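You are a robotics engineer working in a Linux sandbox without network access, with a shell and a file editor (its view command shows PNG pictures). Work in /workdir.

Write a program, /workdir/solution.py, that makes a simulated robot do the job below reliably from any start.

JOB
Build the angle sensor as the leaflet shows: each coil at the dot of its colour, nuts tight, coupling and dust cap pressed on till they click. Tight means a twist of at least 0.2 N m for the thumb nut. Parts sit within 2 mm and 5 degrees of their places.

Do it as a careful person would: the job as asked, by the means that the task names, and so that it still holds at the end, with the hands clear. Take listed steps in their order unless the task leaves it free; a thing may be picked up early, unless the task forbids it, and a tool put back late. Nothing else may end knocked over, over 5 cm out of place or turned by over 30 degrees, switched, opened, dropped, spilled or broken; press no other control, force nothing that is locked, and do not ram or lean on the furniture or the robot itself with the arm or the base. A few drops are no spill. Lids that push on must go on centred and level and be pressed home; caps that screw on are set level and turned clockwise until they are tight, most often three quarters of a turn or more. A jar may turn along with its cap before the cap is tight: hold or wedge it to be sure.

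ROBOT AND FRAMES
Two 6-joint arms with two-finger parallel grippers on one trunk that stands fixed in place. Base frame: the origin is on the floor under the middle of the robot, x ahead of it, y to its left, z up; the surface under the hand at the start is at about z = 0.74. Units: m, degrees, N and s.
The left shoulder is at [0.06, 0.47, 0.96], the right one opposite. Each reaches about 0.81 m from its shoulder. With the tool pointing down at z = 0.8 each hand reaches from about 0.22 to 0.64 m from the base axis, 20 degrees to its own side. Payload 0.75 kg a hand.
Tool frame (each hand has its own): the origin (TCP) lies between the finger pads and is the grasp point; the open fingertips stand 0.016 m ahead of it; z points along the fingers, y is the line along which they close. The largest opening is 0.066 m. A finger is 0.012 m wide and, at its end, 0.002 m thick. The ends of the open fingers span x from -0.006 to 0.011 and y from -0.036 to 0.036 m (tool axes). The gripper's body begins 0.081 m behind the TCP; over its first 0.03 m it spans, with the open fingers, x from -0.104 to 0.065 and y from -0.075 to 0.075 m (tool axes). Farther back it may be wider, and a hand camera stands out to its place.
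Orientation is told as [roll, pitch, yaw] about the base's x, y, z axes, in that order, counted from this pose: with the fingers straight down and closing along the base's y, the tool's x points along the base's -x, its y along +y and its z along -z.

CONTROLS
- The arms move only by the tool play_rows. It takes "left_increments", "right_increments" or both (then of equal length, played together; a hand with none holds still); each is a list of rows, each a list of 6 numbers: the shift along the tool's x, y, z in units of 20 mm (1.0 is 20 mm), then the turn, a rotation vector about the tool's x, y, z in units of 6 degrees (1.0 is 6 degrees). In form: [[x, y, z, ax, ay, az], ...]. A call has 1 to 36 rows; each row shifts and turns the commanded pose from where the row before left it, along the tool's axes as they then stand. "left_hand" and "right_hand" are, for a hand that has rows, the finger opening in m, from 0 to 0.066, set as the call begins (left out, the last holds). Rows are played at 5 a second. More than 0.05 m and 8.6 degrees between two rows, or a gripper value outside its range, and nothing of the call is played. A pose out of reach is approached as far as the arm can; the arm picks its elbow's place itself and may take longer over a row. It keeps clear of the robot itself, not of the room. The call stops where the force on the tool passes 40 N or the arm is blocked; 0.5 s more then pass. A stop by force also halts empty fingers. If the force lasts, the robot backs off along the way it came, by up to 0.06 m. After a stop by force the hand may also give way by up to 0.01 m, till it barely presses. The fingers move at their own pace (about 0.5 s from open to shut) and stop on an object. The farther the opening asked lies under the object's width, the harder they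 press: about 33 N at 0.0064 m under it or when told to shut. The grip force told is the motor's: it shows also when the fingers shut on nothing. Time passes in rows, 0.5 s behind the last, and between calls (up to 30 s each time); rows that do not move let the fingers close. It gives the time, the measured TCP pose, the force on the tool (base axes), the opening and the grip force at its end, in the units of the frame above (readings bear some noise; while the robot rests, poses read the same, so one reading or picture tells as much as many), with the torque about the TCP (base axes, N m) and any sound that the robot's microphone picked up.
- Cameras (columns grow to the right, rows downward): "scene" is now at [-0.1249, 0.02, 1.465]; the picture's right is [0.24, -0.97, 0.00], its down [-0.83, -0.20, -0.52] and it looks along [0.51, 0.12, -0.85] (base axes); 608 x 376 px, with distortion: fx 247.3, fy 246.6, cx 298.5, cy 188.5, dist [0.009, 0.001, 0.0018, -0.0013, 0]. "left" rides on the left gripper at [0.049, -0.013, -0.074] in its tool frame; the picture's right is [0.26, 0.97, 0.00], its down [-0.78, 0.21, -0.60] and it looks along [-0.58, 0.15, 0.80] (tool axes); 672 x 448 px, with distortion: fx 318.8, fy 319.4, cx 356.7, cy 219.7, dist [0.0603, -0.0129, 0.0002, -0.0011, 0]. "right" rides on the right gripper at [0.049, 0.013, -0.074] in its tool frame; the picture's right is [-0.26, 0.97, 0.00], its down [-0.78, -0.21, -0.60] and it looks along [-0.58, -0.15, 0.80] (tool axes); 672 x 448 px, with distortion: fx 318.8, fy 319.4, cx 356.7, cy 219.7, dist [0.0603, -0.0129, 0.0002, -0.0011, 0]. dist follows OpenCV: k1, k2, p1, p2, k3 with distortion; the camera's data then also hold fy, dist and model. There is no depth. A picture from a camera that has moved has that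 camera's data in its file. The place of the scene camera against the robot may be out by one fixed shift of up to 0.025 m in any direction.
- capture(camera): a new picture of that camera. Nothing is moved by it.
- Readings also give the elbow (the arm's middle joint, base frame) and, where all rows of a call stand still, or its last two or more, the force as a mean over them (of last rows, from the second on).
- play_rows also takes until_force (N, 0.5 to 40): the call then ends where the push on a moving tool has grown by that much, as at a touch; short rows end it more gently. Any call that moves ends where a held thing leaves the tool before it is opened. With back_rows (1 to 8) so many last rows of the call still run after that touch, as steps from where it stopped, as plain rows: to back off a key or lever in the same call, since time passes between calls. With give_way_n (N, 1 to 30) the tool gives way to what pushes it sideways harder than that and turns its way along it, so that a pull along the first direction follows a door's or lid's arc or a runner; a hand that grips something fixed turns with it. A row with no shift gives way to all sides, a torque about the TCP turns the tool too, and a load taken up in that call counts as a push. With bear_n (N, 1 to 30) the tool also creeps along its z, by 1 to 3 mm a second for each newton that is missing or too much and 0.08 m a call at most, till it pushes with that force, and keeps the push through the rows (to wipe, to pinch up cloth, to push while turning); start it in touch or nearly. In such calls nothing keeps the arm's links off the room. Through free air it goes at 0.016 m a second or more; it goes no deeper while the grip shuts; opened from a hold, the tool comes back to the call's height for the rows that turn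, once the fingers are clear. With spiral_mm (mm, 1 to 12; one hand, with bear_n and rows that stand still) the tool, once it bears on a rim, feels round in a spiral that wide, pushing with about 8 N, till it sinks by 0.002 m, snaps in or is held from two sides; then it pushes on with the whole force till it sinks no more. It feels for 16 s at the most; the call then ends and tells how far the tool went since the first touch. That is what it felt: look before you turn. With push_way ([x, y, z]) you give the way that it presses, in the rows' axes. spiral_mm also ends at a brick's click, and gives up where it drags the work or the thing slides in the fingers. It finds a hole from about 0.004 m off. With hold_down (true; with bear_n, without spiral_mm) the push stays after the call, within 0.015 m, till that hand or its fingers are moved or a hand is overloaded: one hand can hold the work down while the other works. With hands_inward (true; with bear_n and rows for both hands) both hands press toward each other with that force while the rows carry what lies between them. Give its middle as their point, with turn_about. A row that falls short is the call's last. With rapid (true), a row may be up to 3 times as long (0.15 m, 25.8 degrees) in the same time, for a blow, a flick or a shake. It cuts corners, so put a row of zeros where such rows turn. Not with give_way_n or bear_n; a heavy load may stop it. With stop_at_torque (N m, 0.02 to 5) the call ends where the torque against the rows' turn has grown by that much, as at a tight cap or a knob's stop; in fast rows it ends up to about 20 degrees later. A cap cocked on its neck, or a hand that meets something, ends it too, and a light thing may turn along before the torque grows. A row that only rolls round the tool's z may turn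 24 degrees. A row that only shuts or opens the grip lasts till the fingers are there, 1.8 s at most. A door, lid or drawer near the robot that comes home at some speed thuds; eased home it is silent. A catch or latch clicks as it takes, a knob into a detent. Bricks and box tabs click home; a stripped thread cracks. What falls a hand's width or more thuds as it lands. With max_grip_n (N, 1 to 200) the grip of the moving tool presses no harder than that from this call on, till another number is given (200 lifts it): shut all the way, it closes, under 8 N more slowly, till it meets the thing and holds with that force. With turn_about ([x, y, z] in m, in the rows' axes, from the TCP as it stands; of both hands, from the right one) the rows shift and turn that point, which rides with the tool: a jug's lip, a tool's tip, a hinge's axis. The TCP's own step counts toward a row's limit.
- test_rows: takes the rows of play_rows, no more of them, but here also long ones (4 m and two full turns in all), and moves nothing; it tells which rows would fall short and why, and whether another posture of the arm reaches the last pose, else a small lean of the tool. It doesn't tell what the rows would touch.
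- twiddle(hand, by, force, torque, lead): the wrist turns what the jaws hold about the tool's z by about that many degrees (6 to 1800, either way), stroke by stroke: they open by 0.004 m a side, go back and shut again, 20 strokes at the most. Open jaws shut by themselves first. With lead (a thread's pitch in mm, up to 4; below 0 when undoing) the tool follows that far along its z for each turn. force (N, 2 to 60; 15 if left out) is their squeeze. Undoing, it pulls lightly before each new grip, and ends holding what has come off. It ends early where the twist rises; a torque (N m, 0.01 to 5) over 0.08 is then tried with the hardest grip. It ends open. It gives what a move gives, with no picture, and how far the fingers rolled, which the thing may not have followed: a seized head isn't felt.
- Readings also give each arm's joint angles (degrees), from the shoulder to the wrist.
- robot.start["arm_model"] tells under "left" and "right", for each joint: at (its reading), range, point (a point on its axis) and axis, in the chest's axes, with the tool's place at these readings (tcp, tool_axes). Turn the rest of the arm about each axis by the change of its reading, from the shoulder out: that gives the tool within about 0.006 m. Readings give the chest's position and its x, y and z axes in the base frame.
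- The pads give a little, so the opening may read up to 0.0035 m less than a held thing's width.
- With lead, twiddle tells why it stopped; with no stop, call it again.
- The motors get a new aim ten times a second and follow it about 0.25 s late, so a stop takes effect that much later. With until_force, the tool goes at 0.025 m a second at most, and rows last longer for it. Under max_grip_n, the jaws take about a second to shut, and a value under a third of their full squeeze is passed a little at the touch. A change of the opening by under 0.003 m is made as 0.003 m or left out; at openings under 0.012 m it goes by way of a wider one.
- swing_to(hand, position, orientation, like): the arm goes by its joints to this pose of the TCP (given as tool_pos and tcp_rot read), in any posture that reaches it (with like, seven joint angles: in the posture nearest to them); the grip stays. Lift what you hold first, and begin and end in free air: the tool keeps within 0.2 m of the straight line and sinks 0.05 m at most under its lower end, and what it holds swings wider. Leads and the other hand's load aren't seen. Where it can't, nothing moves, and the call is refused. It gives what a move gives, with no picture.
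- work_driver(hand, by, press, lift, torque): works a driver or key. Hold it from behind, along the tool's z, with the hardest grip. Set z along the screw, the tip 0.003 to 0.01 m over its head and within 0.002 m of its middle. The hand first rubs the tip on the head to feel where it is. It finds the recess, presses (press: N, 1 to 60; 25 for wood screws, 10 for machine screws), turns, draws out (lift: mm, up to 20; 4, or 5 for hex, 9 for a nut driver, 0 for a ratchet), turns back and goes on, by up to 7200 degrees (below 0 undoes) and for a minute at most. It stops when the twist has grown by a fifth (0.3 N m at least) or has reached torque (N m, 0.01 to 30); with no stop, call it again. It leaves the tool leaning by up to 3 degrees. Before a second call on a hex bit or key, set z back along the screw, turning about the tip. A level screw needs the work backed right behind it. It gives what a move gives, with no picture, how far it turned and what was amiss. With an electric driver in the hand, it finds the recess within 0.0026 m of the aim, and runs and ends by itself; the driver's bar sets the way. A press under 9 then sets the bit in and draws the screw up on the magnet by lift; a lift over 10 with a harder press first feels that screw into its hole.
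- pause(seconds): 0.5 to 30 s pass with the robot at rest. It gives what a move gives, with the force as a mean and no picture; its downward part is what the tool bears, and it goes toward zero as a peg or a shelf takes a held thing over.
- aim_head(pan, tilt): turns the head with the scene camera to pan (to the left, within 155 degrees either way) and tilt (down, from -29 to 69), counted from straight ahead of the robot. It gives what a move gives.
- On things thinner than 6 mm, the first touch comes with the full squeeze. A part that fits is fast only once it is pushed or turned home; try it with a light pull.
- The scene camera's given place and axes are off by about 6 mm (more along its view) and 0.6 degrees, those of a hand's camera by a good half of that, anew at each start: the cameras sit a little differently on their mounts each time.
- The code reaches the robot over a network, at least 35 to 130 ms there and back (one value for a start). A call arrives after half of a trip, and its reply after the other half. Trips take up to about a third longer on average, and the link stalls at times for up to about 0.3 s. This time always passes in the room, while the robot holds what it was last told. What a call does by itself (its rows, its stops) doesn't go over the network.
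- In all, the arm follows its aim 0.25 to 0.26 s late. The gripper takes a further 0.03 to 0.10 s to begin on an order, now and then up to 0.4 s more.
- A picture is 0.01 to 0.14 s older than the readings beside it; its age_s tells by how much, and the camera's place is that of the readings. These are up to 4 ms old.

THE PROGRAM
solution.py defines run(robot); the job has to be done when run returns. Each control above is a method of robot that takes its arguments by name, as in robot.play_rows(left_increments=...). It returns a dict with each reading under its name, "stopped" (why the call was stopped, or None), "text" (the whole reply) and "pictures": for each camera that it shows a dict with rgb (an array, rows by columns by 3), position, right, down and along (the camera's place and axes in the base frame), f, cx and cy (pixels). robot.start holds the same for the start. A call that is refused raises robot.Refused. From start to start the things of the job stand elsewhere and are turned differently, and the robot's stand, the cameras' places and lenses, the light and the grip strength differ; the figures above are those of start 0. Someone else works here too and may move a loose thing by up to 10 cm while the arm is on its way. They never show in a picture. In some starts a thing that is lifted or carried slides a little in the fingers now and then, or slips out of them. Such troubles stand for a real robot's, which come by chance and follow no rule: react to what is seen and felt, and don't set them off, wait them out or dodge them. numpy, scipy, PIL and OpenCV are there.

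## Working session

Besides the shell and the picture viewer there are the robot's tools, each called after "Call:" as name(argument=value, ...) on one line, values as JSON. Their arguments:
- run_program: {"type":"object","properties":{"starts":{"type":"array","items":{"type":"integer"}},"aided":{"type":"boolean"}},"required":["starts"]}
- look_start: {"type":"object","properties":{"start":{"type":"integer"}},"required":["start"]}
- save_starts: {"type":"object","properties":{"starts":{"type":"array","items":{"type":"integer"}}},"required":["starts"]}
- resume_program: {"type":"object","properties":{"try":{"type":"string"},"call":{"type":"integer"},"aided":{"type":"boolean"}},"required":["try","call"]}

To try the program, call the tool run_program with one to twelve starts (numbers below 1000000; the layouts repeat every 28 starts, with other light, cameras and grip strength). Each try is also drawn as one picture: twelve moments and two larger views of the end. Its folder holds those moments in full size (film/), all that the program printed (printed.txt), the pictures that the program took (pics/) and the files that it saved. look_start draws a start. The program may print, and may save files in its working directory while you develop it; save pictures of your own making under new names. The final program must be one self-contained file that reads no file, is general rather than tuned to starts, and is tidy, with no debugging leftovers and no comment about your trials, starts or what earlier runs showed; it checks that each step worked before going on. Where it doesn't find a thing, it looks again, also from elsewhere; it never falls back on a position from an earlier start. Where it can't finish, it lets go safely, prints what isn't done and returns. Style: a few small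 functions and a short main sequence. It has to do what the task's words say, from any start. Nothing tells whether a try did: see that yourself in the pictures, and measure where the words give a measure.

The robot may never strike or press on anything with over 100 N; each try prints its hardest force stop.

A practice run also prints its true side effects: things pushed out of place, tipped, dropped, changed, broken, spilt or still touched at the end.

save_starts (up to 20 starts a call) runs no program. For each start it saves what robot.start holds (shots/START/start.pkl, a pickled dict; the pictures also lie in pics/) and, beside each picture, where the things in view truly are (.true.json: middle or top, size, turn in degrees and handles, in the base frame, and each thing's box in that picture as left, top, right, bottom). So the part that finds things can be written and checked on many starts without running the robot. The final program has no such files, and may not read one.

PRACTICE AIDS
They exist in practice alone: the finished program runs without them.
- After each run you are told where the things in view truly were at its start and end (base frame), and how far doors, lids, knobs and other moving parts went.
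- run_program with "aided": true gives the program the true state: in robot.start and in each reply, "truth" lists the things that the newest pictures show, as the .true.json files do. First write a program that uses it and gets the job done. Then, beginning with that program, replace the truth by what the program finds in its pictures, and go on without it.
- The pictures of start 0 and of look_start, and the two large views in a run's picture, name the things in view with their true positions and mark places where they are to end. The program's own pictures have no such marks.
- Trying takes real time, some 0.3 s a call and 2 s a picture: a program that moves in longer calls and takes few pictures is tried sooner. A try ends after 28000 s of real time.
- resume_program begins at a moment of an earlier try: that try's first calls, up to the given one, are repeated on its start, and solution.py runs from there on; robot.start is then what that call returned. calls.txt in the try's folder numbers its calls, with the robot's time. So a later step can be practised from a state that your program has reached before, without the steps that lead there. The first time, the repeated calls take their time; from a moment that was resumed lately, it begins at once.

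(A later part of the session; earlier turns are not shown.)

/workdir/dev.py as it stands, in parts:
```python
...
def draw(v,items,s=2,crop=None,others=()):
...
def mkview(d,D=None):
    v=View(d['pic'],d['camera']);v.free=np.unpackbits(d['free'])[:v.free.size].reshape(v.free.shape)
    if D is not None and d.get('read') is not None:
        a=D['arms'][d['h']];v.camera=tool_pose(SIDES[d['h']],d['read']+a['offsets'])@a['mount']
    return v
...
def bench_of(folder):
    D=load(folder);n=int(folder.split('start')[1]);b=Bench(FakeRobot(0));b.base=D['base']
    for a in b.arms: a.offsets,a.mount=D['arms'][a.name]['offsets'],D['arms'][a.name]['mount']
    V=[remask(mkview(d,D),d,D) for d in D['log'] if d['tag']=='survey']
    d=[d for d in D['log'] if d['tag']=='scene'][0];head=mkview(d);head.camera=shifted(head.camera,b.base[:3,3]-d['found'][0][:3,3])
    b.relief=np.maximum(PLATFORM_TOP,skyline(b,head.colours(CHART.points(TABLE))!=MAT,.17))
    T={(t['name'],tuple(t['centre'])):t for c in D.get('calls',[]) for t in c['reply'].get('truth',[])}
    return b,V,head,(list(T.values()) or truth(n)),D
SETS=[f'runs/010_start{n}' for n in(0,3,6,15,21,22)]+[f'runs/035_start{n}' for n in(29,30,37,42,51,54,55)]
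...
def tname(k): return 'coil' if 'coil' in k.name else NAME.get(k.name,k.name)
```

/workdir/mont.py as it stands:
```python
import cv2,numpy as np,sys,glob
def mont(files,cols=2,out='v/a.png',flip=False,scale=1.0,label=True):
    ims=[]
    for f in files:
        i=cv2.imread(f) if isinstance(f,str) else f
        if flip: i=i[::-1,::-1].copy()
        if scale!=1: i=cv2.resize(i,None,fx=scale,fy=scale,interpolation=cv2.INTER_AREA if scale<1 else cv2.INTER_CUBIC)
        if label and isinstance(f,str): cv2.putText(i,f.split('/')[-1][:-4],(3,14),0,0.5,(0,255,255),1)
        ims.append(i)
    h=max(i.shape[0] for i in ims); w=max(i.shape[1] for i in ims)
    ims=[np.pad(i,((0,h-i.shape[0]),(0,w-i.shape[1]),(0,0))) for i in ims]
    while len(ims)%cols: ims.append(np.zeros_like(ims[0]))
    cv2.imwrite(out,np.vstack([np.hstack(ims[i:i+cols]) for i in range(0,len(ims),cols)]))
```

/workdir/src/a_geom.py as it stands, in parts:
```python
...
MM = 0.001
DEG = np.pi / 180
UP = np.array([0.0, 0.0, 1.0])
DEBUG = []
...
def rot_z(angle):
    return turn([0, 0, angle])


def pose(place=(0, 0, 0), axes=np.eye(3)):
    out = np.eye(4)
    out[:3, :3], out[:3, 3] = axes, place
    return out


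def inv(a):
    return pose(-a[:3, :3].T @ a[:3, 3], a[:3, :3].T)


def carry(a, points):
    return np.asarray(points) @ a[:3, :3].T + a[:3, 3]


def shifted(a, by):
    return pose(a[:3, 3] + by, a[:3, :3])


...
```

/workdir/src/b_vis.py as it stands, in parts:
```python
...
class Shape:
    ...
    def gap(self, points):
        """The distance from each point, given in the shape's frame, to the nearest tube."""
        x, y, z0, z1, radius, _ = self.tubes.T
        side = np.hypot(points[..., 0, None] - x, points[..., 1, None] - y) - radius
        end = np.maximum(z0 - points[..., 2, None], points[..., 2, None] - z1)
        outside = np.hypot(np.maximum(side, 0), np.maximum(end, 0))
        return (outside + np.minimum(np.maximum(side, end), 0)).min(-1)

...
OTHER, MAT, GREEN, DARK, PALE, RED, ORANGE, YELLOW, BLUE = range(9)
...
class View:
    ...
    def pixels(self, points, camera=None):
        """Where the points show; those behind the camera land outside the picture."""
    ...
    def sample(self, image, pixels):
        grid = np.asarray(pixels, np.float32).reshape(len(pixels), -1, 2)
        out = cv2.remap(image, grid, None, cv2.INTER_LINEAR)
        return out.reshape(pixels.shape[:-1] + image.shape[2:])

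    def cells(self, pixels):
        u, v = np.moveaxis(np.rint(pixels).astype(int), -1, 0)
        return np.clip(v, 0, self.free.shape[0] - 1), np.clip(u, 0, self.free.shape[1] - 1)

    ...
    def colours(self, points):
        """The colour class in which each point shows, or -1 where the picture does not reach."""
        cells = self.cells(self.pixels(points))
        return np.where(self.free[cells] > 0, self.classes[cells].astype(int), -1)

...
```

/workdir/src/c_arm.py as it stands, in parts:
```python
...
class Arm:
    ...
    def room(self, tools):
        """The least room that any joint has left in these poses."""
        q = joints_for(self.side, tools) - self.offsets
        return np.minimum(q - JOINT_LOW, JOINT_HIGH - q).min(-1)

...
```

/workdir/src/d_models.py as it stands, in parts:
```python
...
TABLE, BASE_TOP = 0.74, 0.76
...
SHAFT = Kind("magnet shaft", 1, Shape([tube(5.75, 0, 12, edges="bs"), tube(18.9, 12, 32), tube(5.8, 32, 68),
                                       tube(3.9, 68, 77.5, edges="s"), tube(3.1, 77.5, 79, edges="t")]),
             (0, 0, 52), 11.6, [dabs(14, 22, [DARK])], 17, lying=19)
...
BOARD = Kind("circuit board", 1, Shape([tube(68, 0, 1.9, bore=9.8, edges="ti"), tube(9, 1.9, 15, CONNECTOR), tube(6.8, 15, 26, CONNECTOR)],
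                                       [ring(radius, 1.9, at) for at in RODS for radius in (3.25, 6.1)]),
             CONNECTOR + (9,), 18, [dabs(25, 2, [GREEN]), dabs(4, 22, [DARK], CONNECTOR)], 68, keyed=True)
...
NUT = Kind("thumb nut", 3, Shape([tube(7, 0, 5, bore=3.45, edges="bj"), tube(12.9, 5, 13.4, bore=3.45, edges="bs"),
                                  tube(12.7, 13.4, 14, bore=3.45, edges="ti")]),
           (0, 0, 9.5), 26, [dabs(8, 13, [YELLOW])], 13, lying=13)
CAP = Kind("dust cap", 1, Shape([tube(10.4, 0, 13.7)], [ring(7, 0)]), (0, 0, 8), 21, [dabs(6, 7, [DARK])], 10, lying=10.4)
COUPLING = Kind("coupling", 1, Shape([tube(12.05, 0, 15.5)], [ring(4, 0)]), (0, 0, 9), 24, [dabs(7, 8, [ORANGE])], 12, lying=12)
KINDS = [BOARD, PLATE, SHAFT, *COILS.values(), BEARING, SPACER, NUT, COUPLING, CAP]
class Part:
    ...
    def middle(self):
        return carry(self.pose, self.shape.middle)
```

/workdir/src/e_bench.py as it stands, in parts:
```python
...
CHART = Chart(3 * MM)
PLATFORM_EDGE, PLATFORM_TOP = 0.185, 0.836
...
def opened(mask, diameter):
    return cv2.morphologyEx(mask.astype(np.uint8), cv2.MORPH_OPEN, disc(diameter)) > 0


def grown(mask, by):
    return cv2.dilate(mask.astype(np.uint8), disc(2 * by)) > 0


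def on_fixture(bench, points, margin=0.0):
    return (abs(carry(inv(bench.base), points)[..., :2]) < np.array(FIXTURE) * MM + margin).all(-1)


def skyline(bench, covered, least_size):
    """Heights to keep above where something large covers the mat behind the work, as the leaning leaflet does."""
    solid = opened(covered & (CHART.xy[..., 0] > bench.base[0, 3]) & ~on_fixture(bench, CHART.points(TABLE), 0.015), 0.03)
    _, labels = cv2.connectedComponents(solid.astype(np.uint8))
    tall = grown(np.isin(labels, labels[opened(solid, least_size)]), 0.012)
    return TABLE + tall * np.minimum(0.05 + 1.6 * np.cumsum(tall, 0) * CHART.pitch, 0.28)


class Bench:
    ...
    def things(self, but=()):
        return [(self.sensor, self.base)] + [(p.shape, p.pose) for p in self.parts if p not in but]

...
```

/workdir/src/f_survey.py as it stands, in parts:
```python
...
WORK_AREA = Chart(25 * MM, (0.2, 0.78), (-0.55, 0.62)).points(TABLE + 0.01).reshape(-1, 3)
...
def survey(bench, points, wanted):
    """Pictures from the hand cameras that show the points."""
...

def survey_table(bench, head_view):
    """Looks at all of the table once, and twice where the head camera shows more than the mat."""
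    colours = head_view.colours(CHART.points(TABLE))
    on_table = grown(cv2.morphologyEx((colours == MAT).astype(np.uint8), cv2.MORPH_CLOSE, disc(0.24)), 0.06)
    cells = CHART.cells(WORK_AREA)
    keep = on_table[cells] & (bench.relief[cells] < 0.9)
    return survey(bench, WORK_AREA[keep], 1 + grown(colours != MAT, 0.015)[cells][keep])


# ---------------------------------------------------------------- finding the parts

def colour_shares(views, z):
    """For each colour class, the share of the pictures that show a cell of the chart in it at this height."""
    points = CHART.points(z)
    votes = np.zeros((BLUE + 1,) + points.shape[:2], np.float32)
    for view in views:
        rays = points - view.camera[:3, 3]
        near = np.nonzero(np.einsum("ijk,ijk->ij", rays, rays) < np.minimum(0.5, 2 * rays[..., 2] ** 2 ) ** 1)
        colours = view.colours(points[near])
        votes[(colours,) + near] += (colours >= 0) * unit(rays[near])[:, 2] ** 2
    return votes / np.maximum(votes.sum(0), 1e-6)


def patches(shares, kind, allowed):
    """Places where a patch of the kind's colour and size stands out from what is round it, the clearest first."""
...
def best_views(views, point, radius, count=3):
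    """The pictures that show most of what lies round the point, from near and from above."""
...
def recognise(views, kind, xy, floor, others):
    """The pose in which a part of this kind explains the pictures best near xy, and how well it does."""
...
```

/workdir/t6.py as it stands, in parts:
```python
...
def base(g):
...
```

```bash
cd /workdir && cat >> src/f_survey.py <<'E'


def overlaps(a, b):
    """Whether two parts would take up the same room."""
    return min(p.shape.gap(carry(inv(p.pose), carry(q.pose, q.kind.paint[0][0]))).min() for p, q in ((a, b), (b, a))) < 1.5 * MM


def find_parts(bench, views, wanted, allowed, floor=TABLE):
    """Adds parts that the pictures show to the bench, up to the wanted number of each kind."""
    shares, found = colour_shares(views, floor + 0.012), []
    for kind, count in wanted.items():
        for xy in patches(shares, kind, allowed)[:count + 8] if count > 0 else ():
            sure = [part for score, part in found if score > SURE]
            if sum(part.kind is kind for part in sure) >= count:
                break
            if all(part.shape.gap(carry(inv(part.pose), [np.r_[xy, floor + 0.01]]))[0] > 0 for part in sure + bench.parts):
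                score, place = recognise(views, kind, xy, floor, bench.things() + [(part.shape, part.pose) for part in sure])
                found += [(score, Part(kind, place))] * (score > LIKELY)
    wanted = dict(wanted)
    for score, part in sorted(found, key=lambda f: -f[0]):
        if wanted[part.kind] > 0 and not any(overlaps(part, other) for other in bench.parts):
            wanted[part.kind] -= 1
            bench.parts.append(part)
            part.score = score
        elif wanted[part.kind] <= 0 and not any(overlaps(part, other) for other in bench.parts): DEBUG.append(dict(tag="extra", kind=part.kind.name, score=score))


def chart_table(bench, views, head_view):
    """Heights of the mat, of the dark holders on it and of what stands behind them; and where the mat is bare."""
    points = CHART.points(TABLE)
    shares = colour_shares(views, TABLE + 0.002)
    mat = np.where(shares.sum(0) > 0.5, shares[MAT] > 0.25, head_view.colours(points) == MAT)
    under = np.zeros(mat.shape, bool)
    for part in bench.parts:
        lowest = points + UP * (part.middle[2] - TABLE)
        under |= part.shape.gap(carry(inv(part.pose), lowest.reshape(-1, 3))).reshape(mat.shape) < 0.002
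        if part.kind.keyed:
            under |= np.linalg.norm(CHART.xy - part.middle[:2], axis=-1) < part.kind.patch + 0.006
    holders = opened(~mat & (shares[DARK] > 0.4) & ~under, 0.007)
    bench.relief = np.maximum(skyline(bench, ~mat & ~grown(holders | under, 0.004), 0.06), TABLE + 0.008 * holders)
    bench.relief[on_fixture(bench, points, 0.002)] = BASE_TOP - 0.008
    bench.relief[CHART.xy[..., 0] < PLATFORM_EDGE] = PLATFORM_TOP
    bench.bare = (bench.relief == TABLE) & (mat | under & ~grown(holders, 0.01))
E
sed -i 's/^def colour_shares(views, z):/SURE, LIKELY = 0.7, 0.33\n\n\ndef colour_shares(views, z):/; s/np.minimum(0.5, 2 \* rays\[..., 2\] \*\* 2 ) \*\* 1)/2.4 * rays[..., 2] ** 2)/' src/f_survey.py
cat > t34.py <<'E'
from dev import *
ims=[]
for f in [SETS[int(a)] for a in sys.argv[1:]]:
    b,V,head,T,D=bench_of(f);t0=time.time();DEBUG.clear()
    allowed=(b.relief<.84)&~on_fixture(b,CHART.points(TABLE))&(CHART.xy[...,0]>PLATFORM_EDGE)
    find_parts(b,V,{k:k.count for k in KINDS},allowed);t1=time.time();chart_table(b,V,head)
    pair=[(p,min([t for t in T if t['name']==tname(p.kind)],key=lambda t:np.linalg.norm(p.middle-t['centre']),default=None)) for p in b.parts]
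    off=np.median([p.middle-t['centre'] for p,t in pair if t],0)*[1,1,0];out=[]
    for p,t in pair:
        tilt=np.arccos(abs(p.pose[2,2]) if p.kind.flips else p.pose[2,2])/DEG;e=(p.middle-off-t['centre'])/MM if t else np.ones(3)*99
        known=np.linalg.norm(e)<25
        if p.score<.55 or (known and (np.linalg.norm(e)>3.5 or abs(tilt-t['tilt'])>7)) or (not known and (tilt>7 or p.kind not in(NUT,CAP,COUPLING))): out.append('%s %.2f %s %.0f/%s'%(p.kind.name,p.score,e.round(0) if known else p.middle,tilt,t['tilt'] if known else '?'))
    print(f[5:],len(b.parts),'%.0fs %.1fs'%(t1-t0,time.time()-t1),[k.name for k in KINDS if sum(p.kind is k for p in b.parts)<k.count],out,[(d['kind'],round(d['score'],2)) for d in DEBUG if d['score']>.45])
    im=head.sample(head.rgb,head.pixels(CHART.points(TABLE)))[...,::-1].copy();im[b.relief>.741]=np.c_[np.clip((b.relief[b.relief>.741]-.74)*900+120,0,255)]*[1,0,1];im[~b.bare&(b.relief<.741)]=(0,160,255)
    for p in b.parts:
        for q in carry(p.pose,p.shape.points): im[CHART.cells(q)]=255
    ims.append(im[::-1,::-1][30:270,30:450].copy())
mont(ims,4,out='v/m%s.png'%sys.argv[1])
E
(python t34.py 0 1 2 3 4 5 6 & python t34.py 7 8 9 10 11 12; wait); python -c "
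from mont import *
mont(['v/m0.png','v/m7.png'],1,label=False)"
```

```text
Traceback (most recent call last):
  File "/workdir/t34.py", line 6, in <module>
    find_parts(b,V,{k:k.count for k in KINDS},allowed);t1=time.time();chart_table(b,V,head)
    ~~~~~~~~~~^^^^^^^^^^^^^^^^^^^^^^^^^^^^^^^^^^^^^^^^
  File "/workdir/src/f_survey.py", line 162, in find_parts
    found += [(score, Part(kind, place))] * (score > LIKELY)
             ~~~~~~~~~~~~~~~~~~~~~~~~~~~~~^~~~~~~~~~~~~~~~~~
TypeError: can't multiply sequence by non-int of type 'numpy.bool'
Traceback (most recent call last):
  File "/workdir/t34.py", line 6, in <module>
    find_parts(b,V,{k:k.count for k in KINDS},allowed);t1=time.time();chart_table(b,V,head)
    ~~~~~~~~~~^^^^^^^^^^^^^^^^^^^^^^^^^^^^^^^^^^^^^^^^
  File "/workdir/src/f_survey.py", line 162, in find_parts
    found += [(score, Part(kind, place))] * (score > LIKELY)
             ~~~~~~~~~~~~~~~~~~~~~~~~~~~~~^~~~~~~~~~~~~~~~~~
TypeError: can't multiply sequence by non-int of type 'numpy.bool'
[ WARN:0@0.008] global loadsave.cpp:275 findDecoder imread_('v/m0.png'): can't open/read file: check file path/integrity
[ WARN:0@0.008] global loadsave.cpp:275 findDecoder imread_('v/m7.png'): can't open/read file: check file path/integrity
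Traceback (most recent call last):
  File "<string>", line 3, in <module>
    mont(['v/m0.png','v/m7.png'],1,label=False)
    ~~~~^^^^^^^^^^^^^^^^^^^^^^^^^^^^^^^^^^^^^^^
  File "/workdir/mont.py", line 10, in mont
    h=max(i.shape[0] for i in ims); w=max(i.shape[1] for i in ims)
  File "/workdir/mont.py", line 10, in <genexpr>
    h=max(i.shape[0] for i in ims); w=max(i.shape[1] for i in ims)
          ^^^^^^^
AttributeError: 'NoneType' object has no attribute 'shape'
```

View /workdir/v/a.png

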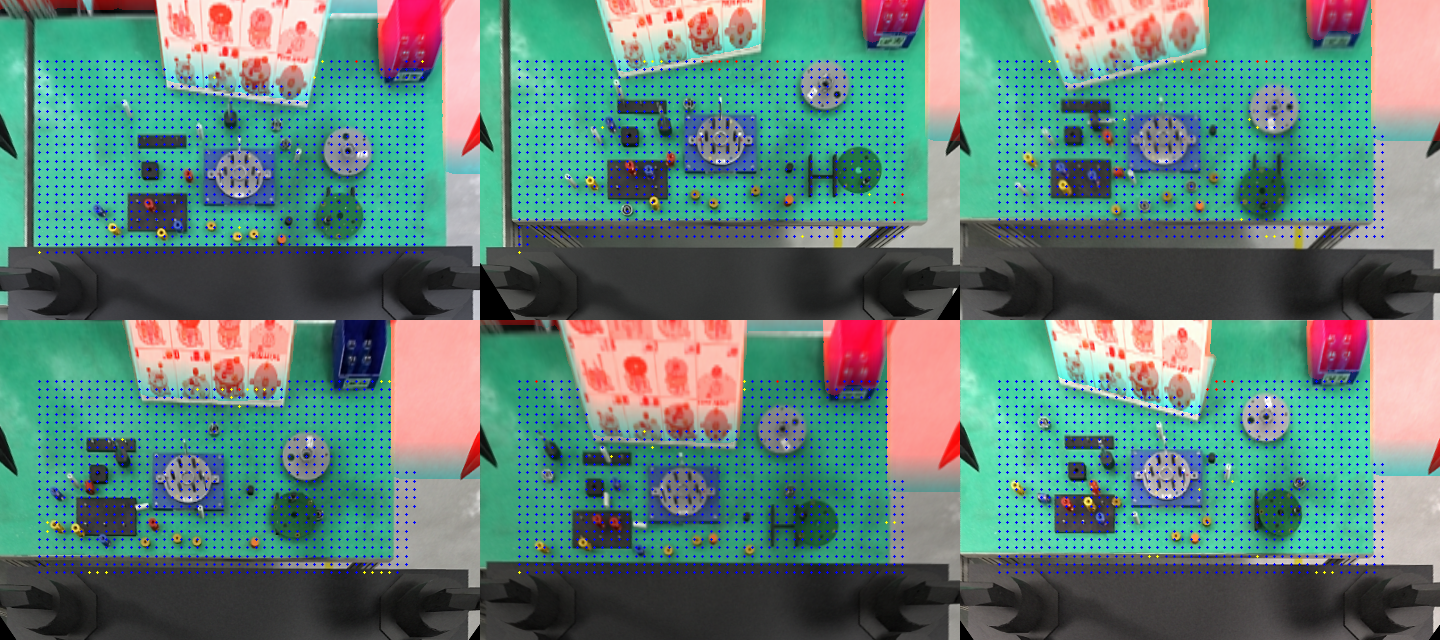

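```bash
cd /workdir && python - <<'E'
s=open('src/f_survey.py').read()
s=s.replace("                found += [(score, Part(kind, place))] * (score > LIKELY)\n","                if score > LIKELY:\n                    found.append((score, Part(kind, place)))\n")
open('src/f_survey.py','w').write(s)
E
cat > both.sh <<'E'
export OPENBLAS_NUM_THREADS=1 OMP_NUM_THREADS=1
(python t34.py 0 1 2 3 4 5 6 >/tmp/o1 2>&1 & python t34.py 7 8 9 10 11 12 >/tmp/o2 2>&1; wait); cat /tmp/o1 /tmp/o2; python -c "
from mont import *
mont(['v/m0.png','v/m7.png'],1,label=False)"
E
bash both.sh
```

```text
010_start0 19 4s 0.5s [] ['thumb nut 0.76 [-1. -0. -2.] 8/0', 'spacer 0.51 [0.22 0.6  0.75] 81/?', 'circuit board 0.47 [-2.  1. -1.] 0/0'] [('spacer', np.float64(0.46))]
010_start3 18 6s 0.4s ['circuit board'] [] [('spacer', np.float64(0.48))]
010_start6 19 18s 0.5s [] ['bearing 0.85 [0.29 0.67 0.76] 84/?', 'thumb nut 0.81 [0.25 0.64 0.75] 103/?', 'end plate 0.78 [ 6.  2. -0.] 0/0', 'circuit board 0.72 [ 5. -0. -0.] 1/0', 'magnet shaft 0.53 [0.22 0.69 0.76] 90/?'] [('bearing', np.float64(0.69)), ('thumb nut', np.float64(0.53)), ('dust cap', np.float64(0.5)), ('dust cap', np.float64(0.5)), ('thumb nut', np.float64(0.49)), ('bearing', np.float64(0.49)), ('dust cap', np.float64(0.45))]
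010_start15 19 8s 0.5s [] ['bearing 0.81 [0.24 0.69 0.76] 81/?'] [('dust cap', np.float64(0.65))]
010_start21 19 8s 0.5s [] ['blue coil 0.93 [ 2. -2. -5.] 5/0', 'bearing 0.90 [-4.  3.  1.] 0/0', 'spacer 0.85 [-1.  3. -5.] 0/0', 'yellow coil 0.83 [-4. -1. -0.] 1/0', 'thumb nut 0.82 [ 5. -0. -0.] 3/0', 'bearing 0.81 [ 9.  3. -1.] 3/0', 'circuit board 0.75 [ 9.  1. -0.] 5/5', 'spacer 0.74 [0. 1. 4.] 85/90', 'magnet shaft 0.70 [-3.  2.  5.] 0/0', 'end plate 0.70 [ 9.  4. -2.] 0/0', 'dust cap 0.54 [0.3  0.72 0.75] 24/?'] [('dust cap', np.float64(0.54))]
010_start22 19 7s 0.5s [] ['thumb nut 0.74 [-1. -1.  3.] 14/0', 'circuit board 0.51 [ 0. -0. -3.] 9/9'] []
035_start29 18 7s 0.5s ['magnet shaft'] ['coupling 0.85 [ 0.29 -0.07  0.75] 8/?', 'thumb nut 0.83 [ 0.  2. -3.] 8/0'] []
035_start30 19 4s 0.6s [] ['spacer 0.95 [ 1. -1.  3.] 0/0', 'spacer 0.93 [-4. -1.  0.] 0/0', 'spacer 0.90 [-4. -0.  1.] 0/0', 'magnet shaft 0.81 [ 2. -2.  4.] 0/0', 'yellow coil 0.77 [ 2.  4. -1.] 2/0', 'end plate 0.76 [-5.  0.  0.] 0/0', 'yellow coil 0.71 [ 3. -0.  2.] 1/0', 'circuit board 0.40 [-6.  7.  4.] 2/6'] []
035_start37 19 14s 0.5s [] ['spacer 0.93 [-2.  1.  3.] 1/0', 'thumb nut 0.78 [ 2.  0. -1.] 9/0', 'thumb nut 0.74 [-0. -1. -1.] 8/0', 'magnet shaft 0.44 [ 0.  0. -2.] 91/90'] []
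035_start42 18 12s 0.5s ['magnet shaft'] ['yellow coil 0.77 [ 1. -0.  4.] 1/0', 'circuit board 0.75 [-4.  4.  0.] 7/8', 'thumb nut 0.66 [ 0.22 -0.45  0.75] 101/?', 'end plate 0.57 [-6.  0.  2.] 0/0'] [('thumb nut', np.float64(0.58)), ('thumb nut', np.float64(0.53)), ('yellow coil', np.float64(0.46))]
035_start51 19 9s 0.5s [] [] [('blue coil', np.float64(0.52)), ('spacer', np.float64(0.5)), ('spacer', np.float64(0.47))]
035_start54 19 11s 0.5s [] ['spacer 0.95 [ 4. -2.  1.] 0/0', 'spacer 0.94 [ 2. -3.  1.] 0/0', 'bearing 0.85 [-0. -4. -1.] 1/0', 'dust cap 0.82 [0.24 0.63 0.75] 90/?', 'yellow coil 0.79 [ 4. -1.  2.] 1/0', 'end plate 0.72 [-4. -1.  3.] 0/0', 'bearing 0.72 [-1. -4. -0.] 1/0', 'yellow coil 0.71 [4. 2. 1.] 3/0', 'blue coil 0.68 [ 4.  0. -0.] 0/0', 'red coil 0.59 [4. 1. 0.] 1/0', 'magnet shaft 0.46 [0.29 0.7  0.76] 93/?'] [('dust cap', np.float64(0.62)), ('spacer', np.float64(0.51)), ('spacer', np.float64(0.49)), ('blue coil', np.float64(0.49))]
035_start55 19 7s 0.5s [] ['spacer 0.89 [-4.  0.  1.] 0/0', 'magnet shaft 0.80 [ 4. -1.  3.] 0/0', 'circuit board 0.79 [-5.  1. -0.] 0/0', 'end plate 0.78 [-6. -1.  1.] 0/0', 'blue coil 0.74 [2. 0. 3.] 1/0'] []
```

```bash
cd /workdir && python - <<'E'
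s=open('src/f_survey.py').read()
old=s[s.index("def survey_table("):s.index("# ---------------------------------------------------------------- finding the parts")]
s=s.replace(old,'''def work_top(bench, head_view):
    """The cells of the chart that belong to this table and do not lie under what stands at its back."""
    mat = head_view.colours(CHART.points(TABLE)) == MAT
    _, labels = cv2.connectedComponents(opened(mat, 0.015).astype(np.uint8))
    near = labels[on_fixture(bench, CHART.points(TABLE), 0.1) & (labels > 0)]
    outline = cv2.convexHull(cv2.findNonZero((labels == np.bincount(near).argmax()).astype(np.uint8)))
    top = cv2.fillConvexPoly(np.zeros(mat.shape, np.uint8), outline, 1)
    top |= np.roll(top, -12, 0) & (CHART.xy[..., 0] < 0.24)
    x, y = np.moveaxis(CHART.xy, -1, 0)
    return (top > 0) & (bench.relief < 0.84) & (x > PLATFORM_EDGE) & (x < 0.8) & (abs(y) < 0.62)


def survey_table(bench, head_view):
    """Looks at all of the table once, and twice where the head camera shows more than the mat."""
    cells = CHART.cells(WORK_AREA)
    keep = bench.top[cells]
    return survey(bench, WORK_AREA[keep], 1 + grown(head_view.colours(CHART.points(TABLE)) != MAT, 0.015)[cells][keep])


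''')
open('src/f_survey.py','w').write(s)
s=open('t34.py').read()
s=s.replace("allowed=(b.relief<.84)&~on_fixture(b,CHART.points(TABLE))&(CHART.xy[...,0]>PLATFORM_EDGE)","b.top=work_top(b,head);allowed=b.top&~on_fixture(b,CHART.points(TABLE))")
s=s.replace("*[1,1,0];out=[]","*[1,1,0];out=[];G=[(p.middle,np.array(t['centre'])) for p,t in pair if t and np.linalg.norm(p.middle-off-t['centre'])<.02];A,B=np.array(G).transpose(1,0,2);x=least_squares(lambda x:(A@rot_z(x[2]).T+[x[0],x[1],0]-B)[:,:2].ravel()*1e3,[0,0,0],loss='soft_l1').x;fix=pose([x[0],x[1],0],rot_z(x[2]))")
s=s.replace("e=(p.middle-off-t['centre'])/MM","e=(carry(fix,p.middle)-t['centre'])/MM").replace("round(d['score'],2)","float(round(d['score'],2))").replace("np.linalg.norm(e)>3.5 or abs(tilt-t['tilt'])>7","np.linalg.norm(e)>4 or abs(tilt-t['tilt'])>10").replace("tilt>7 or","tilt>10 or")
s=s.replace("im[~b.bare&","im[~b.top]//=2;im[~b.bare&b.top&")
open('t34.py','w').write(s)
E
bash both.sh
```

```text
010_start0 19 4s 0.6s [] ['spacer 0.51 [0.22 0.6  0.75] 81/?', 'circuit board 0.47 [-1.  1. -1.] 0/0'] [('spacer', 0.46)]
010_start3 18 5s 0.5s ['circuit board'] [] [('spacer', 0.48)]
010_start6 19 19s 0.5s [] ['thumb nut 0.53 [-1. -2. -2.] 6/0', 'magnet shaft 0.44 [-1.  0.  1.] 92/90'] [('dust cap', 0.66), ('bearing', 0.49), ('dust cap', 0.45)]
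010_start15 19 8s 0.5s [] ['bearing 0.35 [0.57 0.31 0.75] 89/?'] []
010_start21 19 10s 0.5s [] ['blue coil 0.93 [ 1. -1. -5.] 5/0', 'spacer 0.85 [-1. -0. -5.] 0/0', 'magnet shaft 0.70 [-0. -1.  5.] 0/0', 'dust cap 0.54 [0.2  0.34 0.75] 86/?'] []
010_start22 19 7s 0.5s [] ['thumb nut 0.74 [-0. -1.  3.] 14/0', 'circuit board 0.51 [ 1. -0. -3.] 9/9'] []
035_start29 18 7s 0.5s ['magnet shaft'] [] []
035_start30 19 4s 0.6s [] ['magnet shaft 0.81 [-1. -0.  4.] 0/0', 'circuit board 0.40 [0. 4. 4.] 2/6'] []
035_start37 19 14s 0.5s [] ['magnet shaft 0.44 [ 1. -0. -2.] 91/90'] []
035_start42 18 14s 0.5s ['magnet shaft'] ['thumb nut 0.58 [ 2. -1. -4.] 7/0'] []
035_start51 19 10s 0.5s [] [] []
035_start54 19 18s 0.5s [] [] []
035_start55 19 4s 0.5s [] [] []
```

View /workdir/v/a.png

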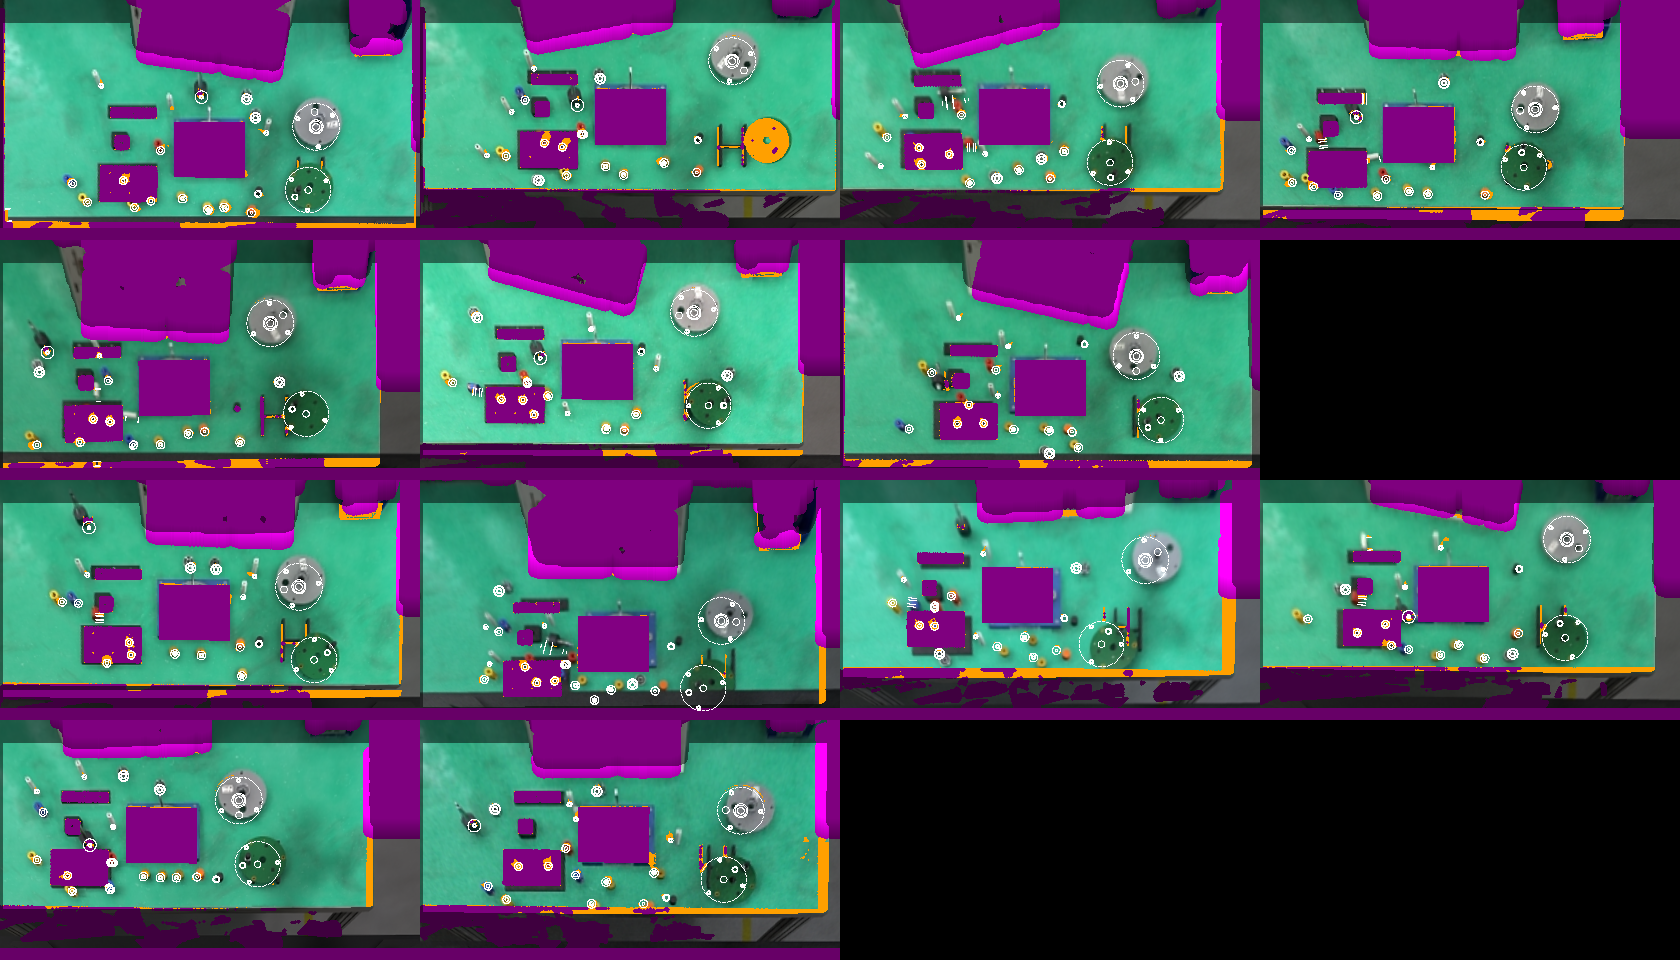

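```bash
cd /workdir && python - <<'E'
s=open('dev.py').read()
s=s.replace("head=mkview(d);head.camera=shifted(head.camera,b.base[:3,3]-d['found'][0][:3,3])","head=mkview(d);head.camera=shifted(head.camera,(b.base[:3,3]-d['found'][0][:3,3])*('calls' not in D))")
open('dev.py','w').write(s)
E
cat > t36.py <<'E'
from dev import *
ims=[]
for i,k in((6,SHAFT),(9,SHAFT),(8,SHAFT),(2,SHAFT),(7,BOARD),(0,BOARD),(1,BOARD)):
    b,V,head,T,D=bench_of(SETS[i]);t=[t for t in T if t['name']==tname(k)][0];c=np.array(t['centre']);S=colour_shares(V,TABLE+.012);top=work_top(b,head)
    C=patches(S,k,top);d=np.linalg.norm(C-c[:2],axis=1);j=d.argmin() if len(d) else -1;xy=C[j] if j>=0 and d[j]<.04 else c[:2]
    s,P=recognise(V,k,xy,TABLE,[]);print(SETS[i],'rank',j,len(C),'dist',d[j] if j>=0 else 0,s,P[:3,2],t['tilt'])
    W=best_views(V,np.r_[xy,.75],k.patch+.004);row=[draw(v,[(k.shape,P)],s=1.5 if k is SHAFT else 1,crop=220) for v in W];ims.append(np.vstack(row+[np.zeros((220,220,3),np.uint8)]*(3-len(row))))
mont(ims,7)
E
python t36.py
```

```text
runs/035_start29 rank 12 42 dist 0.003162277660169383 0.5380065168854572 [1.   0.05 0.02] 90
runs/035_start42 rank 2 24 dist 0.015524174696259808 0.3060774119590803 [ 0.2  -0.18  0.96] 0
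runs/035_start37 rank 1 55 dist 0.01720465053408597 0.4357437695258484 [-0.23 -0.97 -0.01] 90
runs/010_start6 rank 1 34 dist 0.023537204591880505 0.4418517506099193 [ 0.14 -0.99 -0.04] 90
runs/035_start30 rank 0 1 dist 0.0020000000000000018 0.4043092518934978 [ 0.02 -0.02  1.  ] 6
runs/010_start0 rank 0 1 dist 0.002236067977499618 0.46870186964847815 [-0.  0.  1.] 0
runs/010_start3 rank 0 1 dist 0.00608276253029818 0.20516904767036878 [ 0.   -0.04  1.  ] 0
```

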